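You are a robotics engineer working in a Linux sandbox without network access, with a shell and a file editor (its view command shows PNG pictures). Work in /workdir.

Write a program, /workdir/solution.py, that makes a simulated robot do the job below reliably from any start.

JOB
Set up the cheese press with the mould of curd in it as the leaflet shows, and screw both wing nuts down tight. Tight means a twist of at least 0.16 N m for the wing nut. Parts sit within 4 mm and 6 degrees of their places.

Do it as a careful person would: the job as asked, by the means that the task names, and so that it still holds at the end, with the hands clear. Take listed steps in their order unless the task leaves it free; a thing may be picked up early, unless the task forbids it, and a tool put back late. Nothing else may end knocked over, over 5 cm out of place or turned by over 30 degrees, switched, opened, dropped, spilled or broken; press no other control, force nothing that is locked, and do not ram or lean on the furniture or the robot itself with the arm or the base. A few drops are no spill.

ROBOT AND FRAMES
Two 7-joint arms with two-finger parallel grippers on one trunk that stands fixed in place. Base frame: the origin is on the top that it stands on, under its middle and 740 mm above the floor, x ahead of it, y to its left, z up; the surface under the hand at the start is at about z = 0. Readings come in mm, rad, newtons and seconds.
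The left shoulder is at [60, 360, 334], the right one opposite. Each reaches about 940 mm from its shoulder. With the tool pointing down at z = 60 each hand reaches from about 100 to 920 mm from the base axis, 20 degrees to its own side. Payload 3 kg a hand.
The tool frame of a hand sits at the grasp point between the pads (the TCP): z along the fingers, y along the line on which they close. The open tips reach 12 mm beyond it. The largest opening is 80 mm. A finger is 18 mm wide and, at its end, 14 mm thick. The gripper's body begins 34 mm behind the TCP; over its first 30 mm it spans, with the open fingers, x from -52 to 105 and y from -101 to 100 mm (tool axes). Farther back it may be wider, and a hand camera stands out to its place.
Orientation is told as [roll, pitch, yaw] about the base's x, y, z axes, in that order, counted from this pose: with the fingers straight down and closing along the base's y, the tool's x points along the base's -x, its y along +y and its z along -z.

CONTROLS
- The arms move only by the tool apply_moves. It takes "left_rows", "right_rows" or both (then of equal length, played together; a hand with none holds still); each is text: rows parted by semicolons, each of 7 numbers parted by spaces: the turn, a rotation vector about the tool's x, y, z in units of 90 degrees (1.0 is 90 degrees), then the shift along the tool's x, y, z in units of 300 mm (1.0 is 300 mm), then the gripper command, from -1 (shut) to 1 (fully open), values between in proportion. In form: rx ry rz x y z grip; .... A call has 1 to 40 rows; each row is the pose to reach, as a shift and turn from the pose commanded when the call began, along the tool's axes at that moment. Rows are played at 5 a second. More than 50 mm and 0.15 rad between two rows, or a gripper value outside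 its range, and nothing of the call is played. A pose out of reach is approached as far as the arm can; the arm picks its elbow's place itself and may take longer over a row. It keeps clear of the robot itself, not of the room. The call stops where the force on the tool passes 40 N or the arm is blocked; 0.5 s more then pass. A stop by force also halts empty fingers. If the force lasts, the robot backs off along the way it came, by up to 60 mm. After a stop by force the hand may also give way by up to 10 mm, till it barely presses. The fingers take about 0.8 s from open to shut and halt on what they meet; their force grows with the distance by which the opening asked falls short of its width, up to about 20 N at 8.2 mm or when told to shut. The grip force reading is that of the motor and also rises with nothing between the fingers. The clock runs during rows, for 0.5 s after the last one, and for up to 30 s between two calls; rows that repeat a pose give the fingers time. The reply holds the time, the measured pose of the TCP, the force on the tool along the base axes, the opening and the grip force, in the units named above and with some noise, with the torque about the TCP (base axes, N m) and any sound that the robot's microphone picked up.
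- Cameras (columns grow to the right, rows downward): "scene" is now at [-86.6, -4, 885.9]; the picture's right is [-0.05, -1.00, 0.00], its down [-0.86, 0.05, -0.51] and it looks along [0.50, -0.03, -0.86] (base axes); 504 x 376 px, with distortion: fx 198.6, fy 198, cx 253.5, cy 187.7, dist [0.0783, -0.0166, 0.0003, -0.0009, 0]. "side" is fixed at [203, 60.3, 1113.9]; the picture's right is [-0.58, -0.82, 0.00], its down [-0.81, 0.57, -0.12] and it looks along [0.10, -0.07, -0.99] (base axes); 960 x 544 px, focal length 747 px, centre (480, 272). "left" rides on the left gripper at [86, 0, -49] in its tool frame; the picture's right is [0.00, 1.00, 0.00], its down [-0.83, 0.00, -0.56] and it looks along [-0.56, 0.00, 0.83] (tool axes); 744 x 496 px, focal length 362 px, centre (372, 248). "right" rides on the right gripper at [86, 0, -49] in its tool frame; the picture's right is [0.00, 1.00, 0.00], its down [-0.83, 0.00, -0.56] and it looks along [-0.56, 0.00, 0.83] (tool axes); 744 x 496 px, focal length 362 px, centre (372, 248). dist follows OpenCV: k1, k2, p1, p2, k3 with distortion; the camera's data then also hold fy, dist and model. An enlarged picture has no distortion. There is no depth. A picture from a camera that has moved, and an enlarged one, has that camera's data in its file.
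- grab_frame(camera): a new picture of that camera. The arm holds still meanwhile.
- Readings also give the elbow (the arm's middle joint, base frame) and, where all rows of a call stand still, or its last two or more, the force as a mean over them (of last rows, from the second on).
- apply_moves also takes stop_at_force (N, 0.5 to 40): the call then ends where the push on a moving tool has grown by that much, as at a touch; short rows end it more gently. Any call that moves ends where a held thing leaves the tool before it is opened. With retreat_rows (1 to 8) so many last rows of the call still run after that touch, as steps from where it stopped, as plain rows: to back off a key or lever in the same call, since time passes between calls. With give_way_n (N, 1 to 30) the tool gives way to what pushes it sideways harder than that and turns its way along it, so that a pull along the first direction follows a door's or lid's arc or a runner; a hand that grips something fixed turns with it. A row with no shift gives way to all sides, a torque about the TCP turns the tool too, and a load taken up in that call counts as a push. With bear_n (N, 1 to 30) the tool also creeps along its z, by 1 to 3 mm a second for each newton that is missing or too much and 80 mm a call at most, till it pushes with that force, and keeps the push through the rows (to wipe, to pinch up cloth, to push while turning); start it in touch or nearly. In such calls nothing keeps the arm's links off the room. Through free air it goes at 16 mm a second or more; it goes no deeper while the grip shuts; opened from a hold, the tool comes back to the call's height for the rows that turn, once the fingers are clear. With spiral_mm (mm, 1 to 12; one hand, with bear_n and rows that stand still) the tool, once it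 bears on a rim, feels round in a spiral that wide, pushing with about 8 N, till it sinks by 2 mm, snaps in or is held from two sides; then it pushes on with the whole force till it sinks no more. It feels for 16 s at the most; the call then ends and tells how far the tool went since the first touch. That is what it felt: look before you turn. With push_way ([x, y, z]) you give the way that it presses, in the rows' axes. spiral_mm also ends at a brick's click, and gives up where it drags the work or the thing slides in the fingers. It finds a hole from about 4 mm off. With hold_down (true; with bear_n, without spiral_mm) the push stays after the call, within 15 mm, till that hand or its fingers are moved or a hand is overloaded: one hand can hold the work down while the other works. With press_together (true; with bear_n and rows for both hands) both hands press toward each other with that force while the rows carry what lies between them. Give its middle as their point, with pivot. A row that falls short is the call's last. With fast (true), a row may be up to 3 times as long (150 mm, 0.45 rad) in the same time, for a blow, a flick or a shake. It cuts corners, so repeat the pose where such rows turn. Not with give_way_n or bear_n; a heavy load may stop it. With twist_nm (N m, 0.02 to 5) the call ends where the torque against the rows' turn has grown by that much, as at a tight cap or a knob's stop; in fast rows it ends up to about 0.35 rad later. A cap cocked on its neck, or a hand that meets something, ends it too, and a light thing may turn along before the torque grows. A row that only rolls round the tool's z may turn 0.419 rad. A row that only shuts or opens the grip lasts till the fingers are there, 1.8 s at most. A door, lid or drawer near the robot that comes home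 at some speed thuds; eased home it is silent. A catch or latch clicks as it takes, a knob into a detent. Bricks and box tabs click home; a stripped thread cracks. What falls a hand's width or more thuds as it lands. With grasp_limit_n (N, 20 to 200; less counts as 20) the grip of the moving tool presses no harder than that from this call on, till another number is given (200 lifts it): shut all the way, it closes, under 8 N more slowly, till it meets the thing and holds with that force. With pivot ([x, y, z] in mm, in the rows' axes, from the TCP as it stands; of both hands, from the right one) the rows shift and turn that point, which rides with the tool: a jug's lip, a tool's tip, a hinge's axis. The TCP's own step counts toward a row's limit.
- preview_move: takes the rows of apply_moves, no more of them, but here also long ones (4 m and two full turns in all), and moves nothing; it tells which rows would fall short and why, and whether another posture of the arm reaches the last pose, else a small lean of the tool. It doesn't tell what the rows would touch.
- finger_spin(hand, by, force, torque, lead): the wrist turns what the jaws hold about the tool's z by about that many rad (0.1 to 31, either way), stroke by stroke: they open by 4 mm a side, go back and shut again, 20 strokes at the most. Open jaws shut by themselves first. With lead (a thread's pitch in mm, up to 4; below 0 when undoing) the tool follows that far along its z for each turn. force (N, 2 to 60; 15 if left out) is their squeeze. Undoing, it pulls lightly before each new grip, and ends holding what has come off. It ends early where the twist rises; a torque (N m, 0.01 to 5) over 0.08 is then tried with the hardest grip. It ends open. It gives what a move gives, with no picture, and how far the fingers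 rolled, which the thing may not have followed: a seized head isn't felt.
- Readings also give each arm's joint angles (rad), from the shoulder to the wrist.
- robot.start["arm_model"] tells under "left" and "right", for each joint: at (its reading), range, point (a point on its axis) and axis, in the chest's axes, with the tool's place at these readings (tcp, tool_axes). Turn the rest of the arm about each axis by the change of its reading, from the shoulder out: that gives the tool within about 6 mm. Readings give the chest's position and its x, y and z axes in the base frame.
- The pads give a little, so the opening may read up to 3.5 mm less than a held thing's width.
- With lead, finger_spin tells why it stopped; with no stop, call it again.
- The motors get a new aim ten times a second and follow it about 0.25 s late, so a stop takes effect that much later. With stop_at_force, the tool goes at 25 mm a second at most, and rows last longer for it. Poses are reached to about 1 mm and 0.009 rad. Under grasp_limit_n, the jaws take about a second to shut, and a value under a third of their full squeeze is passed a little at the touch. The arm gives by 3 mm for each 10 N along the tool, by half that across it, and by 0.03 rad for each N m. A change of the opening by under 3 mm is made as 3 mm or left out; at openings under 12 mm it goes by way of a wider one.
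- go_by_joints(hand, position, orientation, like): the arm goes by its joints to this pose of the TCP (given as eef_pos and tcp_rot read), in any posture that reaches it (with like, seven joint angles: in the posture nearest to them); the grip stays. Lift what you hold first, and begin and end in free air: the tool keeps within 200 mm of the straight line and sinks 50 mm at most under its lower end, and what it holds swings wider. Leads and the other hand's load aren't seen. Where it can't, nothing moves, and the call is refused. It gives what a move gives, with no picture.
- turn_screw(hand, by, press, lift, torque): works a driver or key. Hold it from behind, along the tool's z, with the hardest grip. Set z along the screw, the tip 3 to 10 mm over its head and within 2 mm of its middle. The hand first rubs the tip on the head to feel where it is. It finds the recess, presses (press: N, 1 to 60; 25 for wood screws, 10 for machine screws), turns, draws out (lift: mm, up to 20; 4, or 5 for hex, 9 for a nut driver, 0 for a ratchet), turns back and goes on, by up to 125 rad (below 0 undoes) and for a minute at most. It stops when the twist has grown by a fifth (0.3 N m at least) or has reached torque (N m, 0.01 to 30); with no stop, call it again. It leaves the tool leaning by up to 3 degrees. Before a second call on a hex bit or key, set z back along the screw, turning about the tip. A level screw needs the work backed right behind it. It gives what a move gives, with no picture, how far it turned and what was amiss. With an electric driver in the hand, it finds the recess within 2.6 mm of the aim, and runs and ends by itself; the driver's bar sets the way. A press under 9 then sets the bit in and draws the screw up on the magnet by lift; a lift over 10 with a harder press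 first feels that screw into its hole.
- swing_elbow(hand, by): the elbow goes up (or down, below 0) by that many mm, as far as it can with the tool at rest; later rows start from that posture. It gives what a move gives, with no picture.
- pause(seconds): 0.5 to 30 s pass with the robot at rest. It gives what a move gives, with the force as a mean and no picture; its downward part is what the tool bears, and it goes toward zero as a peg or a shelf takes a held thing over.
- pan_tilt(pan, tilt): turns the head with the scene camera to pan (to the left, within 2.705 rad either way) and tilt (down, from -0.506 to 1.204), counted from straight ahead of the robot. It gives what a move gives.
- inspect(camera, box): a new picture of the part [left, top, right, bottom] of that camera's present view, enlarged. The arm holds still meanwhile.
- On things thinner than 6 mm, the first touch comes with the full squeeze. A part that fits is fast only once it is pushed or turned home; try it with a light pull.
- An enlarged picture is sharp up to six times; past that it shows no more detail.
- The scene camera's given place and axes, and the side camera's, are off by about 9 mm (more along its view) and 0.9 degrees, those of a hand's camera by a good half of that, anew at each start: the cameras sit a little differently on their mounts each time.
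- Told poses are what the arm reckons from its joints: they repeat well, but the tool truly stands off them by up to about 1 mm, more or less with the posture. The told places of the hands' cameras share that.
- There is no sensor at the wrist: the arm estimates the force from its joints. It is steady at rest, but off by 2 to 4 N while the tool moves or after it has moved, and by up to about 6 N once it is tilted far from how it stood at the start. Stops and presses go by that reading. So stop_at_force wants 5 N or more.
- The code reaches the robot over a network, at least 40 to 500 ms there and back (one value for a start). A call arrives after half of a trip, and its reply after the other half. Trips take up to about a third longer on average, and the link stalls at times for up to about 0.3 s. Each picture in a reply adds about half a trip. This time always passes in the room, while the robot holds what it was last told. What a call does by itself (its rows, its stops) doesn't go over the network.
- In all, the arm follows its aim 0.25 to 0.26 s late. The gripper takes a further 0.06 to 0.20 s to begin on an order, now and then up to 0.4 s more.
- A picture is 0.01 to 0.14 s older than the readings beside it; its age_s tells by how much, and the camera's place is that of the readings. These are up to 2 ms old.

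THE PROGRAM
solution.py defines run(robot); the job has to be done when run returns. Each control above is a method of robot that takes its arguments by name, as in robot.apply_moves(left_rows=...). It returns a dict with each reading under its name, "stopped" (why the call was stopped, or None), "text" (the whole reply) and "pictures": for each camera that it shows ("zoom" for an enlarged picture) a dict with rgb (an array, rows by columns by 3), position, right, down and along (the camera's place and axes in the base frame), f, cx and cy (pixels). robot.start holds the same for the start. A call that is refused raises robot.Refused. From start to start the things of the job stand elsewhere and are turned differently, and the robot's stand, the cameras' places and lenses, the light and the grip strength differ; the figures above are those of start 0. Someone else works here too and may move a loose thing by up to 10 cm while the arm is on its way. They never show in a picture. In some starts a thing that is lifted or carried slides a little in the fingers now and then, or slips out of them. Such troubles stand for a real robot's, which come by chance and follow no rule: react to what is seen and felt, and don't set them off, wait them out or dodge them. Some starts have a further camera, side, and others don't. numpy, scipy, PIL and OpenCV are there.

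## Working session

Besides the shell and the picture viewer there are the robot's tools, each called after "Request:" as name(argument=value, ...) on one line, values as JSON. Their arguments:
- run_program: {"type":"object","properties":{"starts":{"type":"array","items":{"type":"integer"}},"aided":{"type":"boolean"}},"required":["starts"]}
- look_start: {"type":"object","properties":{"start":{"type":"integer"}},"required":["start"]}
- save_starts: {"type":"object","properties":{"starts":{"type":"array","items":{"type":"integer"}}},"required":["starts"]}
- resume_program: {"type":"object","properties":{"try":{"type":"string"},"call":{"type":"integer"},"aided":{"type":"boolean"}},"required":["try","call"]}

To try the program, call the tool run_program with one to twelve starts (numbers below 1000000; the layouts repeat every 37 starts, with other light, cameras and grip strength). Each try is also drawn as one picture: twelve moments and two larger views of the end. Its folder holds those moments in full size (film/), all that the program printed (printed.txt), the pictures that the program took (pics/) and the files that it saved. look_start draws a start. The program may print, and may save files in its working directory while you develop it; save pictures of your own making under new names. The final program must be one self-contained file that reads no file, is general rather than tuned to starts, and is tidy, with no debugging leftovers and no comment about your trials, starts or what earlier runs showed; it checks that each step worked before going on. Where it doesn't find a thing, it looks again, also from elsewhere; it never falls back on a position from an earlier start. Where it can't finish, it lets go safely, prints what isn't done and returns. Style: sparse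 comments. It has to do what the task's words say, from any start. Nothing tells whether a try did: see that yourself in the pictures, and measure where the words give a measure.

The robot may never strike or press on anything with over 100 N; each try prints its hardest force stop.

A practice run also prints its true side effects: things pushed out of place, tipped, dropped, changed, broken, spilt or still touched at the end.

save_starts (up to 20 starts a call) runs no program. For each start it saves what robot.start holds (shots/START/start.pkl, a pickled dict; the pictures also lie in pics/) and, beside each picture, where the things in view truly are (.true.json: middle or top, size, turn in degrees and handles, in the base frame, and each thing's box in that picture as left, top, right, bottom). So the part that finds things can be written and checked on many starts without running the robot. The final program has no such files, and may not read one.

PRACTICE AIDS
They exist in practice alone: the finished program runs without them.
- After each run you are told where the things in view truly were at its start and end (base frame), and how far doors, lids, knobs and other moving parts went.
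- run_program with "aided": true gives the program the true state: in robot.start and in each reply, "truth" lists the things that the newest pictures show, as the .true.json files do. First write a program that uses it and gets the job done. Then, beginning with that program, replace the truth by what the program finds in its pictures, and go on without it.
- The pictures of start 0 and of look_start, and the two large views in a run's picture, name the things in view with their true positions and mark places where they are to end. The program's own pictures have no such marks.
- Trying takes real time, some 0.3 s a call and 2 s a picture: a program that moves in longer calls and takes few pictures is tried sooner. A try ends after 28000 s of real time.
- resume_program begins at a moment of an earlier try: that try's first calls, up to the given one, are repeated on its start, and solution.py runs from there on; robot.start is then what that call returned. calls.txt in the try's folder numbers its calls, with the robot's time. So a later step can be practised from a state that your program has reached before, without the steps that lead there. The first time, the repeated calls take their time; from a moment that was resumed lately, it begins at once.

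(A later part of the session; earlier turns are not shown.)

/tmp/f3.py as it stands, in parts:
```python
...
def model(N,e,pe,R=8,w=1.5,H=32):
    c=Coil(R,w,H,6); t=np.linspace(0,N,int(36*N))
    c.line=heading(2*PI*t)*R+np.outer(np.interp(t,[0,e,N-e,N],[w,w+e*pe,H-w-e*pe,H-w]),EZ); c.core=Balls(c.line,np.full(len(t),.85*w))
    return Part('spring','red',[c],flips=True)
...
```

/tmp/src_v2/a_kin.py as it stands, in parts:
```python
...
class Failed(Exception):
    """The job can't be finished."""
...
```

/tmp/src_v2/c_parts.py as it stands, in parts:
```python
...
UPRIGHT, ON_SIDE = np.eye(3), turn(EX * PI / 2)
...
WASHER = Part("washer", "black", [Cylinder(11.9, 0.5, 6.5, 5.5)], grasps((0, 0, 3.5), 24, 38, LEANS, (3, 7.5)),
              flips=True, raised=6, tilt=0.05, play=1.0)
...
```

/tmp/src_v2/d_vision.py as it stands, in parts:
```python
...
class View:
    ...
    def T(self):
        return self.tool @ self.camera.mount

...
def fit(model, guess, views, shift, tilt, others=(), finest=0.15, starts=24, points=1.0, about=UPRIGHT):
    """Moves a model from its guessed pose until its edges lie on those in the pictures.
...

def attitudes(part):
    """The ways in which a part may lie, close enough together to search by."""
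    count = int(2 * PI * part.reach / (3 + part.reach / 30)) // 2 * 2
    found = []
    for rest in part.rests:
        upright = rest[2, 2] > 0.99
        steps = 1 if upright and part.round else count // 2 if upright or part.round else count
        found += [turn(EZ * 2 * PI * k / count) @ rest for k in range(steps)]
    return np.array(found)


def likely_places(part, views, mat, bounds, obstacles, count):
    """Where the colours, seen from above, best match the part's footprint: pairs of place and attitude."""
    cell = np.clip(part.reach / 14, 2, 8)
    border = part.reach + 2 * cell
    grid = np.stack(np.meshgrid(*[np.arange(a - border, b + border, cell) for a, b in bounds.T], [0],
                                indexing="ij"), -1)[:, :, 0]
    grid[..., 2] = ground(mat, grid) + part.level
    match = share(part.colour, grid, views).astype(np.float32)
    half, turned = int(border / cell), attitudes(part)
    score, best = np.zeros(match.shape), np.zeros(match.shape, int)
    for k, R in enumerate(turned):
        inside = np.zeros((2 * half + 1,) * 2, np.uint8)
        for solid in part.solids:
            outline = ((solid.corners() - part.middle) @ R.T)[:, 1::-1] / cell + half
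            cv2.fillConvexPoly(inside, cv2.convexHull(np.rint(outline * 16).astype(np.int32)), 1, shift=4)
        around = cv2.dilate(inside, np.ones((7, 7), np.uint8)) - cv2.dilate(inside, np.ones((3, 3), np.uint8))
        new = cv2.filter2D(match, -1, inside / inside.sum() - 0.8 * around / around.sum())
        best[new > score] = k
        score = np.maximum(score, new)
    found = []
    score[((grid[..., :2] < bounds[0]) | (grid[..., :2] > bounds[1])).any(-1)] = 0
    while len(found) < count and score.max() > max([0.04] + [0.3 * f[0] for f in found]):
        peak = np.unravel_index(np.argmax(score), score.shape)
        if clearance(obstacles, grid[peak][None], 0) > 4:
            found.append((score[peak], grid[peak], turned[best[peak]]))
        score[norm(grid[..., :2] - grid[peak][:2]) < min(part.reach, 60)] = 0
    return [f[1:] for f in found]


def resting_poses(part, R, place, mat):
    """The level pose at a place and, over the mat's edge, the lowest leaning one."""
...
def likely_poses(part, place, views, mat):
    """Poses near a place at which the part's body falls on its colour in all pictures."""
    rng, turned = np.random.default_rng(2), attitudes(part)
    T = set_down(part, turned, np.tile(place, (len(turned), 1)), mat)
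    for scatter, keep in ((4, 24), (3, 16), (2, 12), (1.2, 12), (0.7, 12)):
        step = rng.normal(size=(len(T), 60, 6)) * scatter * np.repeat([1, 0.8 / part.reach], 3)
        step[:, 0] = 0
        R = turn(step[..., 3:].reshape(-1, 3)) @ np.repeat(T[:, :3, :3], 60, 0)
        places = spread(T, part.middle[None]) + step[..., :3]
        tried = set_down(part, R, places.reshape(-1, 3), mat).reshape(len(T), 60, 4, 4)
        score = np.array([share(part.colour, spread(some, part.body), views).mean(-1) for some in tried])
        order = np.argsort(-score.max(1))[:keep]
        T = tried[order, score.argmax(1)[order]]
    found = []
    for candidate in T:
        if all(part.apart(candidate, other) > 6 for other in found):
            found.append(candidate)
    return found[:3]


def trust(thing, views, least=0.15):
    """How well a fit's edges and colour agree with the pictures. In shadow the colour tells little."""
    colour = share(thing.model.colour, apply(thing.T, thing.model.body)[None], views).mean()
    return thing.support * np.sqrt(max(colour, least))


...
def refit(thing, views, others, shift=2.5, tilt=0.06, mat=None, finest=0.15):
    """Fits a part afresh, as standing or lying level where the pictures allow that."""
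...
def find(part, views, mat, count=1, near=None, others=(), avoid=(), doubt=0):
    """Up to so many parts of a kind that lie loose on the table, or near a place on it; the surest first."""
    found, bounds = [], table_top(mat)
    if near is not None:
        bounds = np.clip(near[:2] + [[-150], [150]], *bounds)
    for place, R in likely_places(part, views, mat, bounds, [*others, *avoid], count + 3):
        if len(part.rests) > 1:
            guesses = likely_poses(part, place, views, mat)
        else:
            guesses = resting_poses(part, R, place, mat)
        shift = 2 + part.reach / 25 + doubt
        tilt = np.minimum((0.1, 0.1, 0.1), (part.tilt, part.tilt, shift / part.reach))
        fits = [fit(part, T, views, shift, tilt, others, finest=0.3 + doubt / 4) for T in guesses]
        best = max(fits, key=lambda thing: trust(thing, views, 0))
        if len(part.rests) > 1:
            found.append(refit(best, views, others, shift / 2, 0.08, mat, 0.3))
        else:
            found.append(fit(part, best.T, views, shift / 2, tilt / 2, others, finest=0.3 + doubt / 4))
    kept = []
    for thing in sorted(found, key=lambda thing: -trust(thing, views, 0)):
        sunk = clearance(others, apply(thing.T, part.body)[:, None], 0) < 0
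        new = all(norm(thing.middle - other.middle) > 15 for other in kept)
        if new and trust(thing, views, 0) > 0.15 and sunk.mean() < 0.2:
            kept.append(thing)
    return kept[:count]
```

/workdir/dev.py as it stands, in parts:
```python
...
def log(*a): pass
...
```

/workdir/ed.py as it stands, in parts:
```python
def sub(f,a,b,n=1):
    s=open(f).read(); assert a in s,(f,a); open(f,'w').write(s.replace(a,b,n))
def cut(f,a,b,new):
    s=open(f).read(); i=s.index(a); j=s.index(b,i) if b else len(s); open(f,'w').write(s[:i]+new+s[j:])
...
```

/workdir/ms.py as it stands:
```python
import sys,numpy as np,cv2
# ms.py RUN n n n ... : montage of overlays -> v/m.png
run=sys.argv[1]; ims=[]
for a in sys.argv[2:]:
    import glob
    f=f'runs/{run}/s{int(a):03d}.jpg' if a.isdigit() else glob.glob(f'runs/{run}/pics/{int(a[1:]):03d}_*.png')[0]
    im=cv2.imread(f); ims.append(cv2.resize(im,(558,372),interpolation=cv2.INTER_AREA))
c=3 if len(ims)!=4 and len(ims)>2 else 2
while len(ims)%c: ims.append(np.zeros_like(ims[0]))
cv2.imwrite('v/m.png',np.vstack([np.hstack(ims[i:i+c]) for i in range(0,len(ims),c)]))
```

View /workdir/v/m.png

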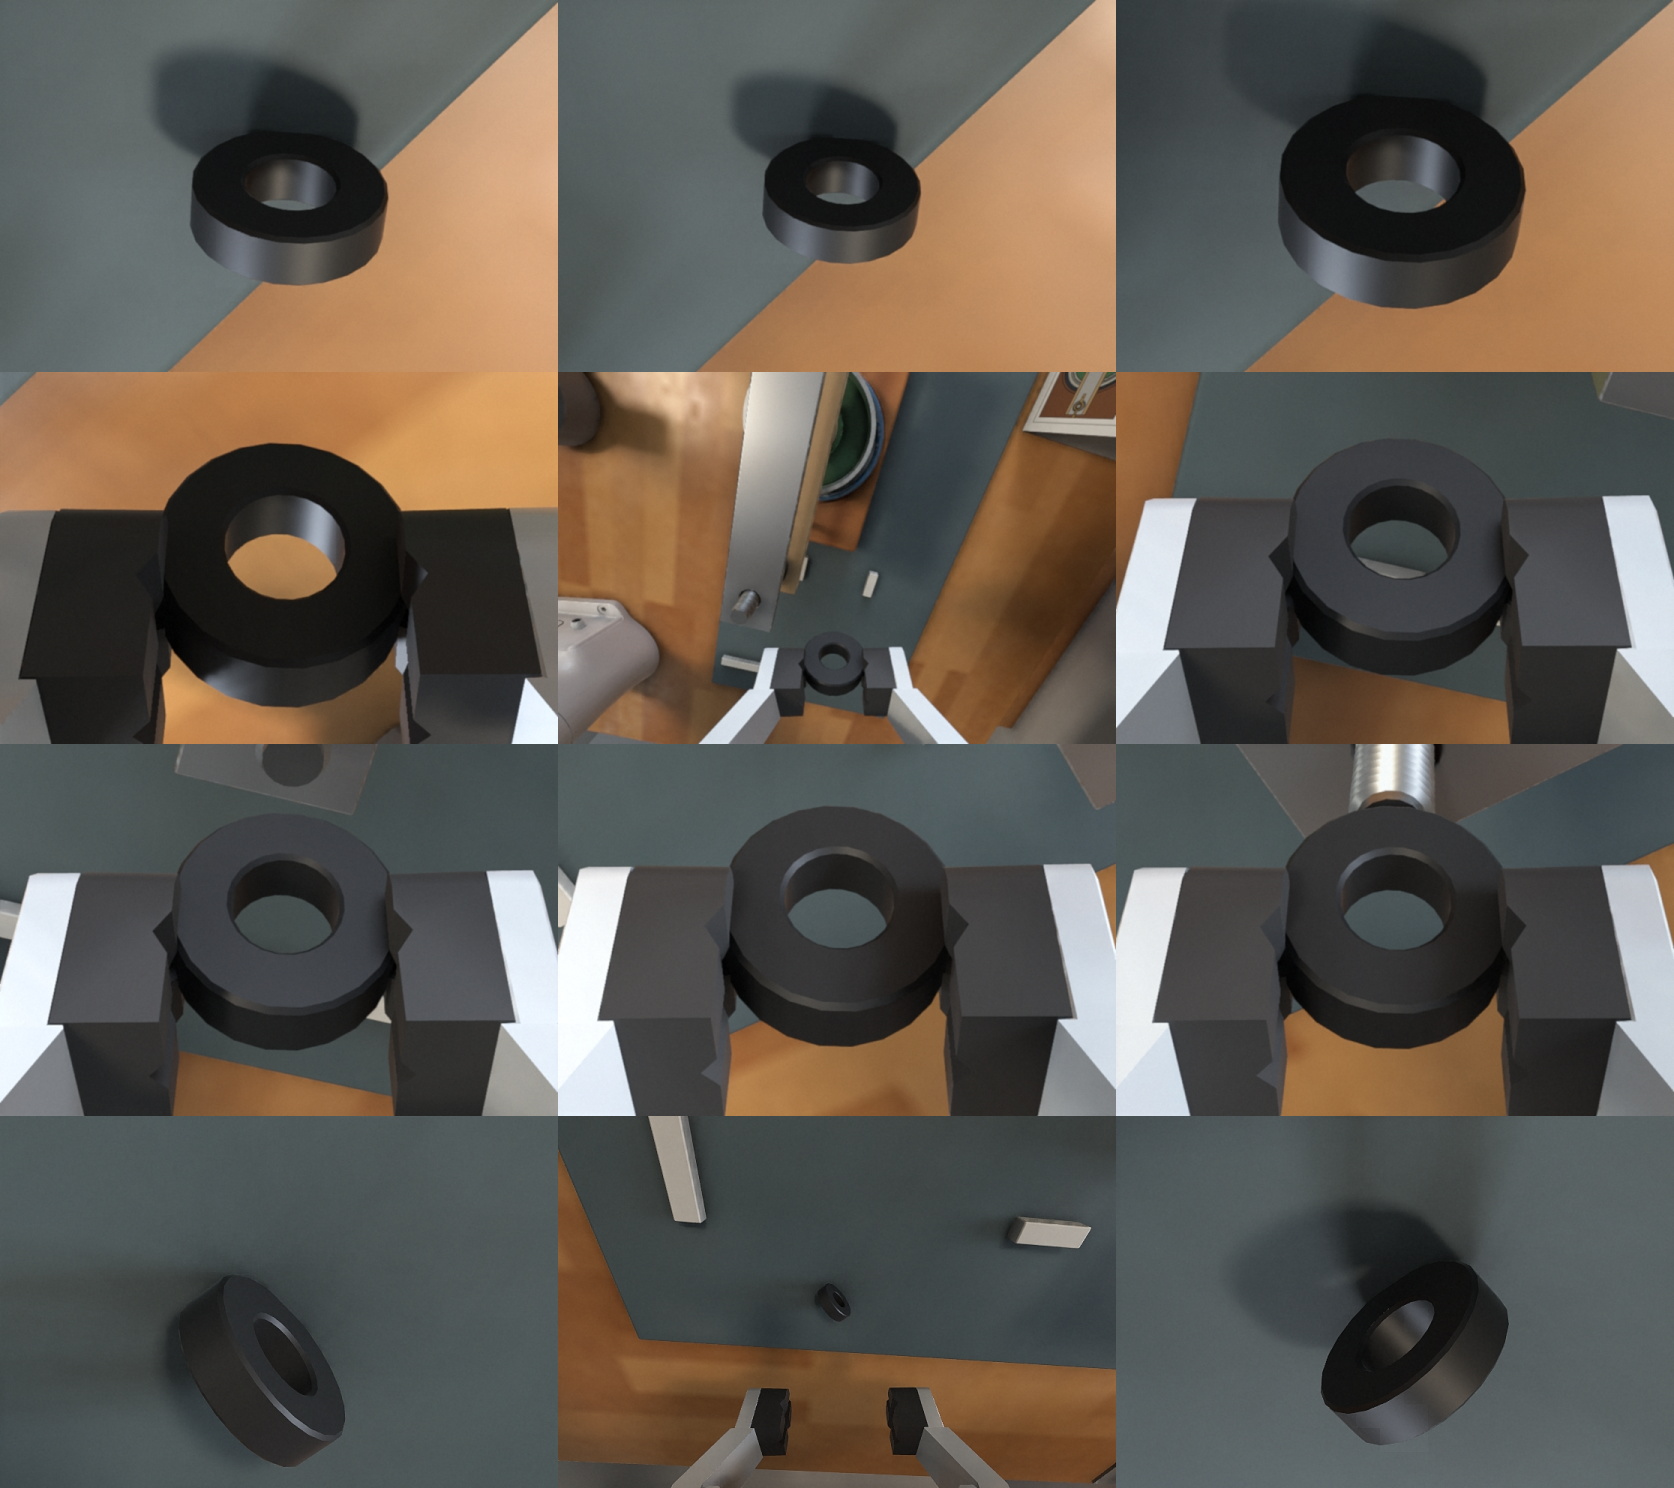

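```bash
cd /workdir && python3 ms.py 062_start851275 p425 p436 p440 p446 p450 p456 p468 p479 p490 p548 p573 p584
```

```text
(no output)
```

View /workdir/v/m.png

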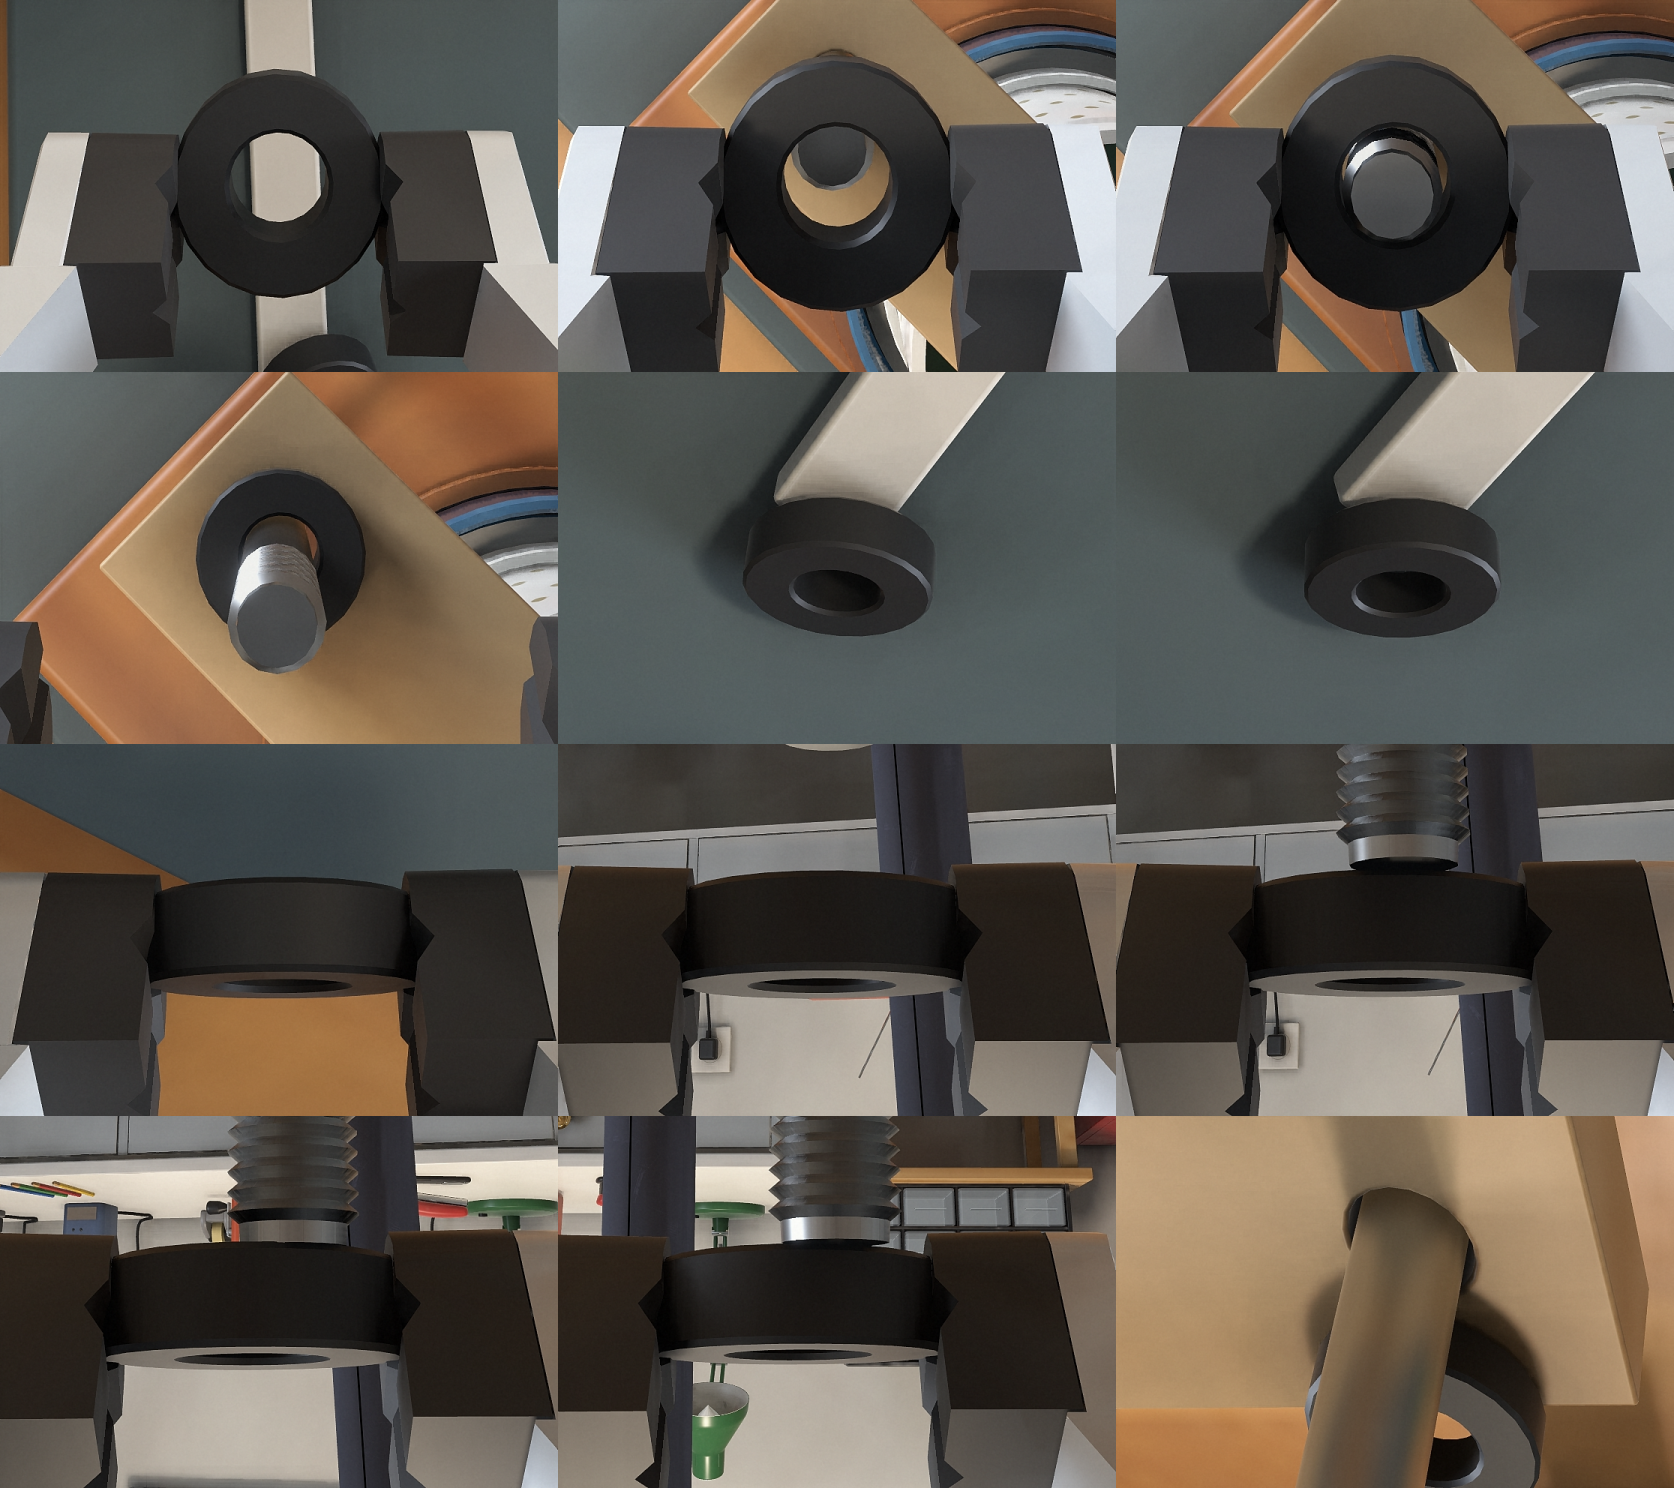

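```bash
cd /workdir && ls runs/062_start851275/film; python3 - <<'E'
import cv2,numpy as np,glob
d='/workdir/runs/062_start851275/'
fs=sorted(glob.glob(d+'film/*'))
ims=[]
for f in (fs[1],fs[5],fs[6]):
    im=cv2.imread(f); h,w=im.shape[:2]
    ims.append(cv2.resize(im[int(h*.35):int(h*.85),int(w*.5):],(558,372),interpolation=cv2.INTER_CUBIC))
for n in (368,370,372):
    ims.append(cv2.resize(cv2.imread(glob.glob(d+f'pics/{n}_*.png')[0]),(558,372),interpolation=cv2.INTER_AREA))
cv2.imwrite('/workdir/v/m.png',np.vstack([np.hstack(ims[:3]),np.hstack(ims[3:])]))
E
```

```text
00_0s.png
01_75s.png
02_117s.png
03_192s.png
04_301s.png
05_463s.png
06_658s.png
07_901s.png
08_1110s.png
09_1378s.png
10_1609s.png
11_1938s.png
```

View /workdir/v/m.png

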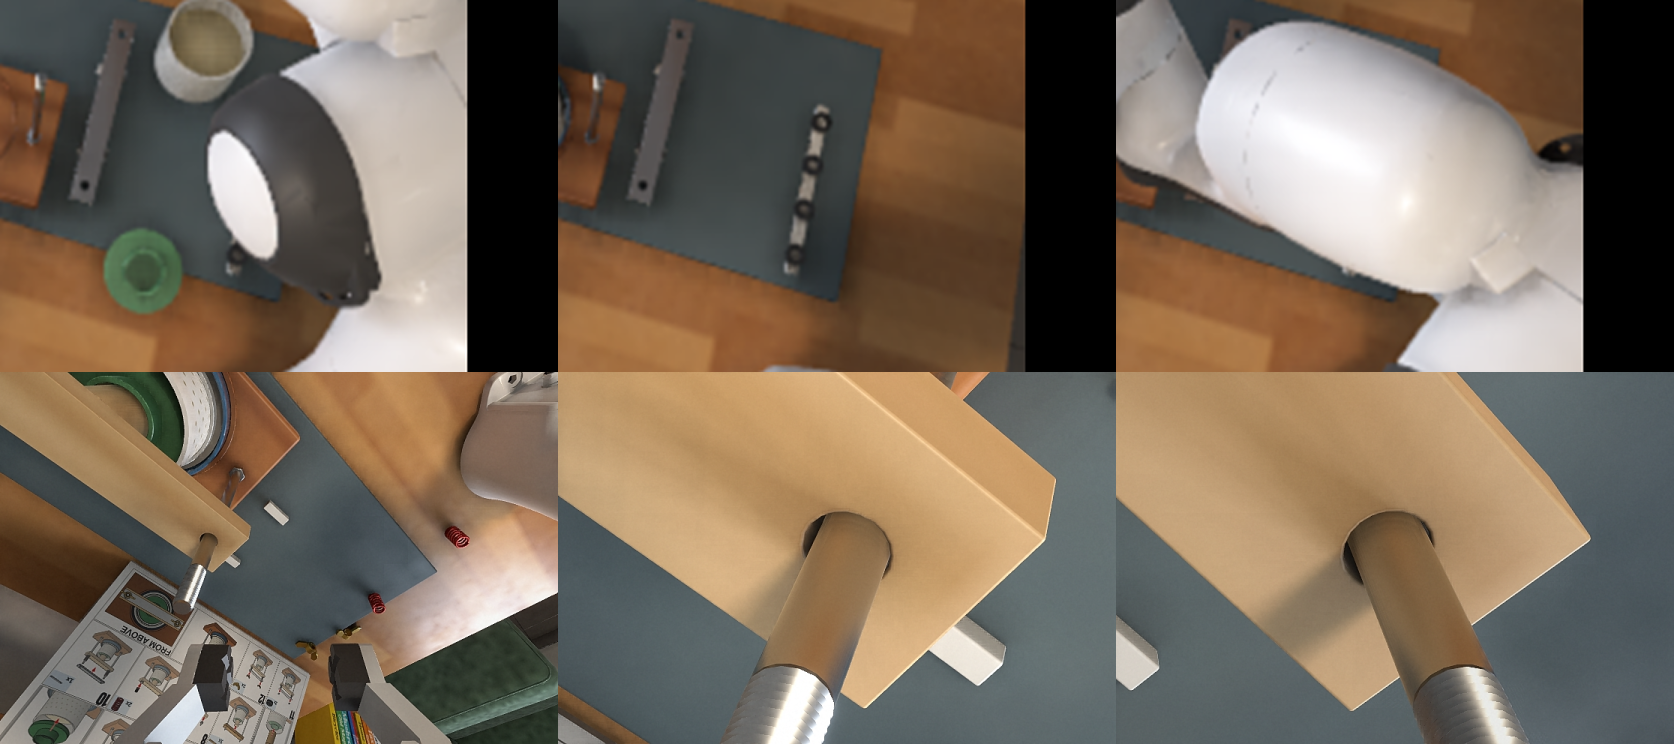

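```bash
cd /workdir && python3 ms.py 062_start851275 p349 p356 p362 p412 p448 p451; sed -n 356,369p runs/062_start851275/calls.txt | tr '\n' ';'
```

```text
356 589.9 s go_by_joints;357 590.0 s grab_frame;358 591.9 s go_by_joints;359 593.7 s go_by_joints;360 593.8 s grab_frame;361 595.7 s go_by_joints;362 597.5 s go_by_joints;363 597.6 s grab_frame;364 599.1 s go_by_joints;365 600.6 s go_by_joints;366 600.7 s grab_frame;367 623.7 s apply_moves;368 625.6 s go_by_joints;369 625.7 s inspect;
```

View /workdir/v/m.png

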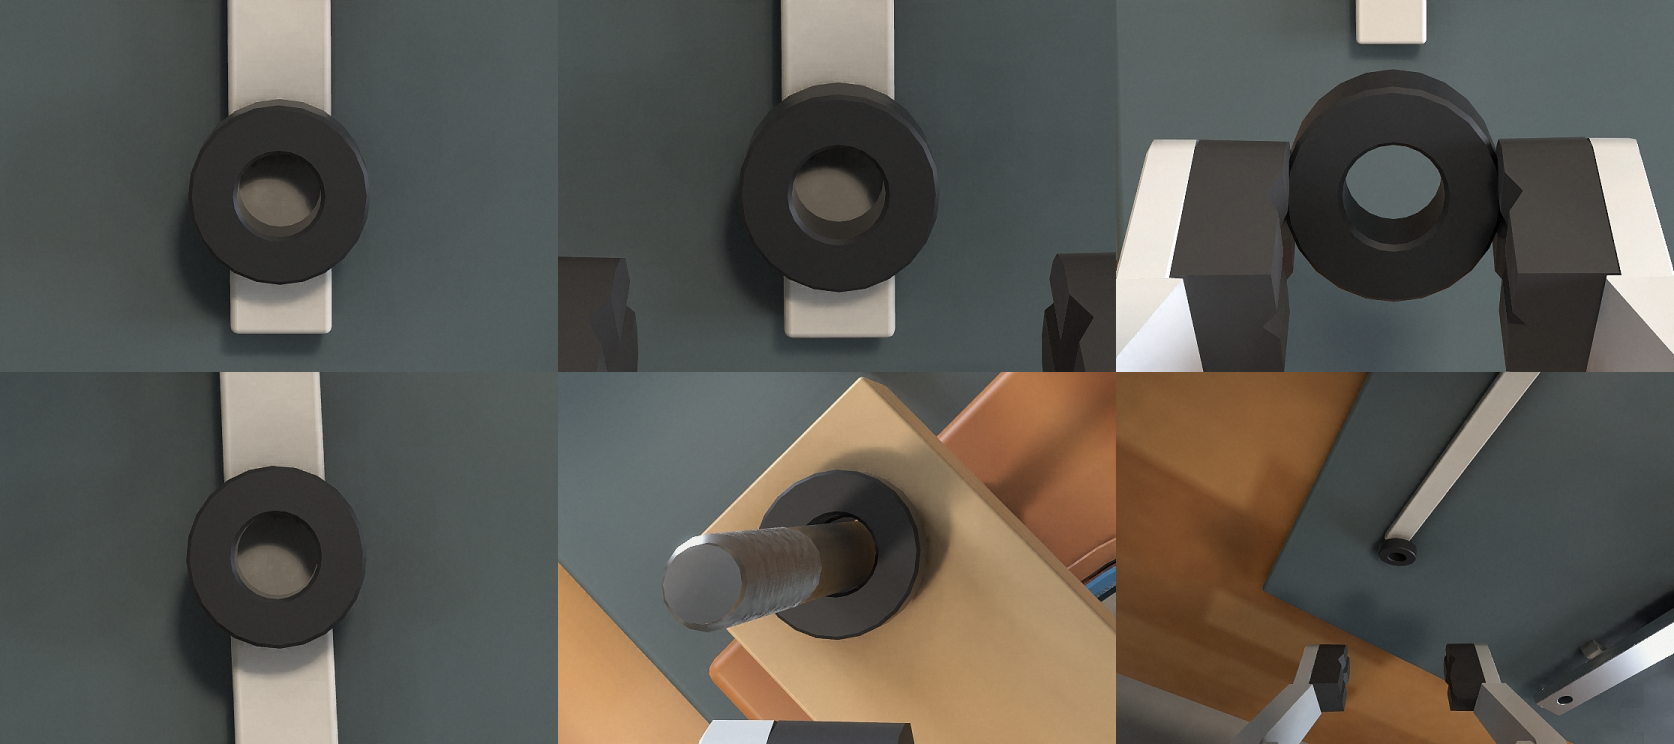

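```bash
cd /workdir; cat devtail.py | cut -c1-220; grep -n "rests\|raised\|\.level\b" src/*.py | cut -c1-170; grep -n "def level_axes" -A12 src/*.py; tail -3 runs/062_start851275/calls.txt; awk '$2>1335 && $2<1362' runs/062_start851275/calls.txt | tr '\n' ';'
```

```text
# ---- dev only
import pickle,base64,time as _time
np.set_printoptions(suppress=True,precision=2,linewidth=220)
DEV={'n':0,'t':0,'snap':0,'text':0}
RESUME=None
def _f(a): return f'{a:.2f}' if isinstance(a,(float,np.floating)) else (str(np.r_[a[:3],np.degrees(a[3:])]) if isinstance(a,np.ndarray) and a.shape==(6,) else str(a))
def log(*a):
    if DEV.get('stdout'): return print(f"[{DEV['t']:.0f}]",*map(_f,a),flush=True)
    with open('log.txt','a') as f: print(f"[{DEV['t']:.0f}]",*map(_f,a),file=f)
def dev_predict(arm,steps):
    q=DEV['q0']=arm.q
    for T in steps: q=arm.chain.follow(q,T)[0]
    DEV['q']=q
def dev_call(arm,control,args,reply):
    DEV['t']=reply['time']
    if control=='apply_moves' and not reply.get('stopped') and abs(arm.q-DEV['q']).max()>.05: log('  drift',arm.side,DEV['q0'],'->',DEV['q'],'got',arm.q)
    if control=='go_by_joints' and abs(arm.q-arm.chain.from_reading(args['like'])).max()>.05: log('  posture',arm.side,arm.chain.from_reading(args['like']),'got',arm.q)
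    if "short" in reply["text"] or "clear" in reply["text"]: log("  TEXT",[l[:200] for l in reply["text"].split("\n") if "short" in l or "clear" in l])
    if reply.get('stopped'):
        log('  stop',control,reply['stopped'].split('): ')[-1][:50],np.array(reply[arm.side+'_wrist_force']),*([] if 'force' in reply['stopped'] else [arm.q]))
    for l in reply['text'].split('\n'):
        if any(w in l.lower() for w in('sound','heard','thud','crack','click')): log('  SOUND',l[:120])
def dev_snap(name,view,thing,*a,others=()):
    DEV['snap']+=1; im=view.rgb.copy(); uv=edge_points(thing.model,thing.T,view,others,(0.35*thing.model.reach**.62+.3)/1.5)[0]
    for p in uv: cv2.circle(im,tuple((p*16).astype(int)),20,(255,0,255),-1,cv2.LINE_AA,4)
    cv2.putText(im,f"{DEV['snap']} {name}",(5,24),0,.8,(255,255,0),2); cv2.imwrite(f"s{DEV['snap']:03d}.jpg",im[...,::-1])
    log(f"  s{DEV['snap']}",name,f'{thing.support:.2f}/{thing.count}',*a)
PARTS={p.name:p for p in BY_SIZE}
def dev_state(job):
    r=job.room; pk=lambda L:[(t.model.name,t.T) for t in L]
    st=dict(start={k:v for k,v in r.robot.start.items() if k not in('pictures','truth')},pics={a.side:{**r.robot.start['pictures'][a.side],'rgb':None} for a in r.arms},
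        arms=[(a.camera.told,a.camera.mount,a.camera.tint,a.aim,a.jaws) for a in r.arms],mat=r.mat.T,frame=r.frame.T,loose=pk(r.loose),stacked=pk(r.stacked),
        furniture=[(np.c_[t.model.low,t.model.high].ravel(),t.T) for t in r.furniture],time=DEV['t'],wound=job.wound,rounds=job.rounds)
    pickle.dump(st,open(f'state{job.progress}.pkl','wb')); log('=== STEP',job.progress,STEPS[min(len(r.stacked),14)][0].name)
def dev_job(robot):
    if RESUME is None: return Job(robot)
    st=pickle.loads(base64.b64decode(RESUME))
    class R:
        start={**st['start'],**robot.start,'pictures':{k:{**v,'rgb':np.zeros((496,744,3),np.uint8)} for k,v in st['pics'].items()}}
        def __getattr__(s,k): return getattr(robot,k)
    job=Job(R()); r=job.room
    for a,v in zip(r.arms,st['arms']): a.camera.told,a.camera.mount,a.camera.tint,a.aim,a.jaws=v
    r.mat,r.frame=Thing(MAT,st['mat']),Thing(FRAME,st['frame']); r.loose,r.stacked=([Thing(PARTS[n],T) for n,T in st[k]] for k in('loose','stacked'))
    r.furniture=[block(*b,at=T) for b,T in st['furniture']]; DEV['t']=st['time']; job.wound=st.get('wound',job.wound); job.rounds=st.get('rounds',0); return job
def dev_hook(*a): pass
src/c_parts.py:59:    def __init__(self, name, colour, solids, holds=(), turns=24, flips=False, rests=(UPRIGHT,), raised=0, tilt=0.1,
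src/c_parts.py:62:        self.name, self.colour, self.rests, self.raised, self.tilt = name, colour, rests, raised, tilt
src/c_parts.py:74:        self.level = self.body[:, 2].mean() + raised
src/c_parts.py:118:              flips=True, rests=(UPRIGHT, ON_SIDE))
src/c_parts.py:150:                  turns=2, flips=True, raised=7, tilt=0.05)
src/c_parts.py:152:                 turns=2, flips=True, raised=7, tilt=0.05)
src/c_parts.py:154:              flips=True, raised=6, tilt=0.05, play=1.0)
src/c_parts.py:156:              spring_holds(), flips=True, rests=(UPRIGHT, ON_SIDE))
src/c_parts.py:161:           turns=2, rests=(UPRIGHT, turn(EX * PI), turn(EX * 2.4), *[turn(EY * a) @ ON_SIDE for a in (0, 0.37, -0.37)]))
src/d_vision.py:276:    """Poses at which the part, turned by R, rests with its middle over the places."""
src/d_vision.py:289:    for rest in part.rests:
src/d_vision.py:302:    grid[..., 2] = ground(mat, grid) + part.level
src/d_vision.py:329:        return [moved(level, EZ * height) for height in {0, part.raised}]
src/d_vision.py:366:    if mat is None or part.raised:
src/d_vision.py:388:    yaw, rise = tilt if abs(guesses[0][2, 2]) < 0.7 else 1e-4, shift if mat is None or part.raised else 0.3
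src/d_vision.py:401:        if len(part.rests) > 1:
src/d_vision.py:409:        if len(part.rests) > 1:
src/f_room.py:26:def rests_under(parts):
src/f_room.py:28:    raised = [thing for thing in parts if thing.model.raised and thing.low[2] > MAT_TOP + 5]
src/f_room.py:30:             for thing in raised if thing.model is not WASHER for x in (-50, 50)]
src/f_room.py:31:    for a, b in itertools.combinations([thing.middle * (1, 1, 0) for thing in raised if thing.model is WASHER], 2):
src/f_room.py:133:        self.furniture += rests_under(self.loose)
src/g_plan.py:202:    def stopovers(self, part, rests, near):
src/g_plan.py:216:            for rest in rests if np.isfinite(cost[best]) else []:
src/g_plan.py:259:        if len(part.rests) > 1:
src/h_job.py:244:        for rests in [part.rests] + [[(arm.T @ arm.held.T)[:3, :3]]] * (len(part.rests) > 1):
src/h_job.py:247:                    way = planner.put_down(arm, grasp, planner.stopovers(part, rests, arm.T[:3, 3]))
src/h_job.py:324:        """Lowers a part that has entered until it rests on its seat; one on the rods may slide the last bit."""
src/a_kin.py:76:def level_axes(T):
src/a_kin.py-77-    """A pose's axes, turned about its z until its y lies level."""
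src/a_kin.py-78-    return axes(T[:3, 2], np.cross(T[:3, 2], EZ) + 1e-6 * T[:3, 1])
src/a_kin.py-79-
src/a_kin.py-80-
src/a_kin.py-81-def swing(a, b):
src/a_kin.py-82-    """The least rotation that takes one direction to another."""
src/a_kin.py-83-    axis = np.cross(a, b)
src/a_kin.py-84-    return turn(unit(axis) * np.arctan2(norm(axis), a @ b))
src/a_kin.py-85-
src/a_kin.py-86-
src/a_kin.py-87-def heading(angle):
src/a_kin.py-88-    angle = np.asarray(angle, float)
1300 1927.0 s grab_frame
1301 1935.7 s go_by_joints
1302 1937.9 s go_by_joints
904 1335.8 s go_by_joints;905 1335.9 s grab_frame;906 1337.9 s go_by_joints;907 1338.0 s grab_frame;908 1339.7 s go_by_joints;909 1341.3 s go_by_joints;910 1342.9 s go_by_joints;911 1344.5 s go_by_joints;912 1344.6 s grab_frame;913 1347.0 s go_by_joints;914 1348.7 s go_by_joints;915 1348.8 s grab_frame;916 1350.8 s go_by_joints;917 1352.6 s go_by_joints;918 1352.7 s grab_frame;919 1354.7 s go_by_joints;920 1354.9 s grab_frame;921 1356.9 s go_by_joints;922 1357.0 s grab_frame;
```

```bash
cd /workdir && python3 - <<'E'
import sys; sys.path.insert(0,'/workdir')
from ed import *
sub(D,'''def attitudes(part):
    """The ways in which a part may lie, close enough together to search by."""''','''def attitudes(part, rests):
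    """The ways in which a part may lie, close enough together to search by."""''')
sub(D,"    for rest in part.rests:\n        upright","    for rest in rests:\n        upright")
sub(D,"half, turned = int(border / cell), attitudes(part)","half, turned = int(border / cell), attitudes(part, part.rests)")
sub(D,"rng, turned = np.random.default_rng(2), attitudes(part)","rng, turned = np.random.default_rng(2), attitudes(part, [ON_SIDE] if part is WASHER else part.rests)")
cut(D,"    for place, R in likely_places(part, views, mat, bounds","    kept = []\n",'''    shift, finest = 2 + part.reach / 25 + doubt, 0.3 + doubt / 4
    tilt = np.minimum((0.1, 0.1, 0.1), (part.tilt, part.tilt, shift / part.reach))

    def best_fit(guesses):
        fits = [fit(part, T, views, shift, tilt, others, finest=finest) for T in guesses]
        return max(fits, key=lambda thing: trust(thing, views, 0))

    def tumbled(place):
        return refit(best_fit(likely_poses(part, place, views, mat)), views, others, shift / 2, 0.08, mat, 0.3)

    def upright(place, R):
        rough = best_fit(resting_poses(part, R, place, mat))
        return fit(part, rough.T, views, shift / 2, tilt / 2, others, finest=finest)

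    for place, R in likely_places(part, views, mat, bounds, [*others, *avoid], count + 3):
        thing = tumbled(place) if len(part.rests) > 1 else upright(place, R)
        if part is WASHER:
            # A washer that has fallen may stand on its edge or lean on something.
            fallen = tumbled(place)
            thing = fallen if trust(fallen, views, 0) > 1.15 * trust(thing, views, 0) else thing
        found.append(thing)
''')
E
sed -n '/^def find(/,$p' src/d_vision.py; cat q.py; cat > extra.py <<'E'
_ds=dev_state
def dev_state(job):
    _ds(job); log([(t.model.name,t.middle.round(1).tolist(),round(t.T[2,2],2)) for t in job.room.loose if t.model is WASHER]); raise Failed('enough')
E
./build.sh; ls surveys | head -50 | tr '\n' ' '
```

```text
def find(part, views, mat, count=1, near=None, others=(), avoid=(), doubt=0):
    """Up to so many parts of a kind that lie loose on the table, or near a place on it; the surest first."""
    found, bounds = [], table_top(mat)
    if near is not None:
        bounds = np.clip(near[:2] + [[-150], [150]], *bounds)
    shift, finest = 2 + part.reach / 25 + doubt, 0.3 + doubt / 4
    tilt = np.minimum((0.1, 0.1, 0.1), (part.tilt, part.tilt, shift / part.reach))

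    def best_fit(guesses):
        fits = [fit(part, T, views, shift, tilt, others, finest=finest) for T in guesses]
        return max(fits, key=lambda thing: trust(thing, views, 0))

    def tumbled(place):
        return refit(best_fit(likely_poses(part, place, views, mat)), views, others, shift / 2, 0.08, mat, 0.3)

    def upright(place, R):
        rough = best_fit(resting_poses(part, R, place, mat))
        return fit(part, rough.T, views, shift / 2, tilt / 2, others, finest=finest)

    for place, R in likely_places(part, views, mat, bounds, [*others, *avoid], count + 3):
        thing = tumbled(place) if len(part.rests) > 1 else upright(place, R)
        if part is WASHER:
            # A washer that has fallen may stand on its edge or lean on something.
            fallen = tumbled(place)
            thing = fallen if trust(fallen, views, 0) > 1.15 * trust(thing, views, 0) else thing
        found.append(thing)
    kept = []
    for thing in sorted(found, key=lambda thing: -trust(thing, views, 0)):
        sunk = clearance(others, apply(thing.T, part.body)[:, None], 0) < 0
        new = all(norm(thing.middle - other.middle) > 15 for other in kept)
        if new and trust(thing, views, 0) > 0.15 and sunk.mean() < 0.2:
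            kept.append(thing)
    return kept[:count]
exec(open('dev.py').read())
def load(run,k,n=0):
    st=pickle.load(open(f'runs/{run}/state{k}.pkl','rb')); job=Job(Fake(n)); r=job.room
    PARTS={p.name:p for p in BY_SIZE}
    for a,v in zip(r.arms,st['arms']): a.camera.told,a.camera.mount,a.camera.tint,a.aim,a.jaws=v
    r.mat,r.frame=Thing(MAT,st['mat']),Thing(FRAME,st['frame']); r.loose,r.stacked=([Thing(PARTS[n],T) for n,T in st[k]] for k in('loose','stacked'))
    r.furniture=[block(*b,at=T) for b,T in st['furniture']]; return job

from PIL import Image
def pitch(g): return int(round(np.degrees(np.arcsin(np.clip(g.T[2,0],-1,1)))))
def getview(job,run,name,side,opening=60):
    f=glob.glob(f'runs/{run}/pics/{name:03d}_*.json')[0]; p=json.load(open(f)); p['rgb']=np.array(Image.open(f[:-4]+'png').convert('RGB'))
    arm=job.room.arms[side=='right']; tool=camera_pose(p)@inv(arm.camera.told)
    return View(p,tool,arm.camera,[Thing(fingers(opening),tool)])
def draw(view,thing,others=()):
    im=view.rgb.copy(); uv=edge_points(thing.model,thing.T,view,others,(0.35*thing.model.reach**.62+.3)/2.5)[0]
    for p in uv: cv2.circle(im,tuple((p*16).astype(int)),20,(0,255,255),-1,cv2.LINE_AA,4)
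    return im
from mont import mont
def why(r,th,holds,arms=None):
    near=r.fixtures(th)+[th]; P=Planner(r)
    for g in holds:
        G,c=grasp_poses(th,g.entry)
        if not len(G): continue
        sp=hand_clearance(near,G,g.wide); b=sp.argmax(); s=f"p{pitch(g)} w{g.width} at{g.T[:3,3].round(0)} n{len(G)} hand {sp.max():.1f} "
        if sp.max()<=0:
            if sp.max()>-4: print(s,[getattr(t.model,'name','blk%d'%i) for i,t in enumerate(near) if hand_clearance([t],G[[b]],g.wide)[0]<0])
            continue
        for a in arms or r.arms:
            q,i=a.chain.postures(G[sp>0],.09,.11)
            if not len(q): s+=f' | {a.side[0]} noIK'; continue
            obs=r.obstacles(a,th,parked=True); room=a.clearance(q,obs); k=room.argmax()
            s+=f' | {a.side[0]} room {room[k]:.0f} own {a.clearance(q[[k]],[])[0]:.0f} {[j for j,o in enumerate(obs) if a.clearance(q[[k]],[o])[0]<min(0,a.clearance(q[[k]],[])[0]-.01)]} cost {P.pick(a,g,th,th).cost:.1f}'
        print(s)
```

Request:
run_program(starts=[851275], aided=true)

```text
start 851275: the program ran to its end; ended at 72 s after 33 calls; force stops 0; side effects: none; picture: runs/063_start851275/film.png
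truly, at the start (base frame, mm): cheese press frame middle [318.0, 40.0, 135.0], turned -90.0 degrees; whey dish middle [305.0, 325.0, 24.0], turned -90.0 degrees; drain plate middle [462.0, 325.0, 23.0], turned -90.0 degrees; mould of curd middle [472.0, -225.0, 55.0], turned -90.0 degrees; round follower middle [212.0, -218.0, 23.0], turned -76.0 degrees; pusher block middle [312.0, -413.0, 20.0], turned 1.0 degrees; wooden press bar middle [380.0, 208.0, 31.0], turned 0.0 degrees; metal top bar middle [380.0, -128.0, 26.0], turned 0.0 degrees; thick washer middle [260.0, -320.0, 24.0], turned -90.0 degrees; thick washer middle [366.0, -320.0, 24.0], turned -90.0 degrees; pressure spring middle [177.0, 415.0, 16.0], turned 126.0 degrees; thick washer middle [313.0, -320.0, 24.0], turned -90.0 degrees; thick washer middle [419.0, -320.0, 24.0], turned -90.0 degrees; pressure spring middle [325.0, 430.0, 28.0], turned -90.0 degrees; wing nut middle [409.0, 470.0, 11.0], turned -54.0 degrees; wing nut middle [485.0, 449.0, 22.0], turned 95.0 degrees
truly, at the end (base frame, mm): cheese press frame middle [318.0, 40.0, 135.0], turned -90.0 degrees; whey dish middle [305.0, 325.0, 24.0], turned -90.0 degrees; drain plate middle [462.0, 325.0, 23.0], turned -90.0 degrees; mould of curd middle [472.0, -225.0, 55.0], turned -90.0 degrees; round follower middle [212.0, -218.0, 23.0], turned -76.0 degrees; pusher block middle [312.0, -413.0, 20.0], turned 1.0 degrees; wooden press bar middle [380.0, 208.0, 31.0], turned 0.0 degrees; metal top bar middle [380.0, -128.0, 26.0], turned 0.0 degrees; thick washer middle [260.0, -320.0, 24.0], turned -90.0 degrees; thick washer middle [366.0, -320.0, 24.0], turned -90.0 degrees; pressure spring middle [177.0, 415.0, 16.0],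 turned 126.0 degrees; thick washer middle [313.0, -320.0, 24.0], turned -90.0 degrees; thick washer middle [419.0, -320.0, 24.0], turned -90.0 degrees; pressure spring middle [325.0, 430.0, 28.0], turned -90.0 degrees; wing nut middle [409.0, 470.0, 11.0], turned -54.0 degrees; wing nut middle [485.0, 449.0, 22.0], turned 95.0 degrees
Stopped: enough.
Not done: put in the whey dish, put in the drain plate, put in the mould, put in the follower, put in the pusher, put in the wooden bar, put in the washer, put in the washer, put in the spring, put in the spring, put in the metal bar, put in the washer, put in the washer, put in the wing nut, put in the wing nut, tighten a wing nut, tighten a wing nut, check both wing nuts again.
```

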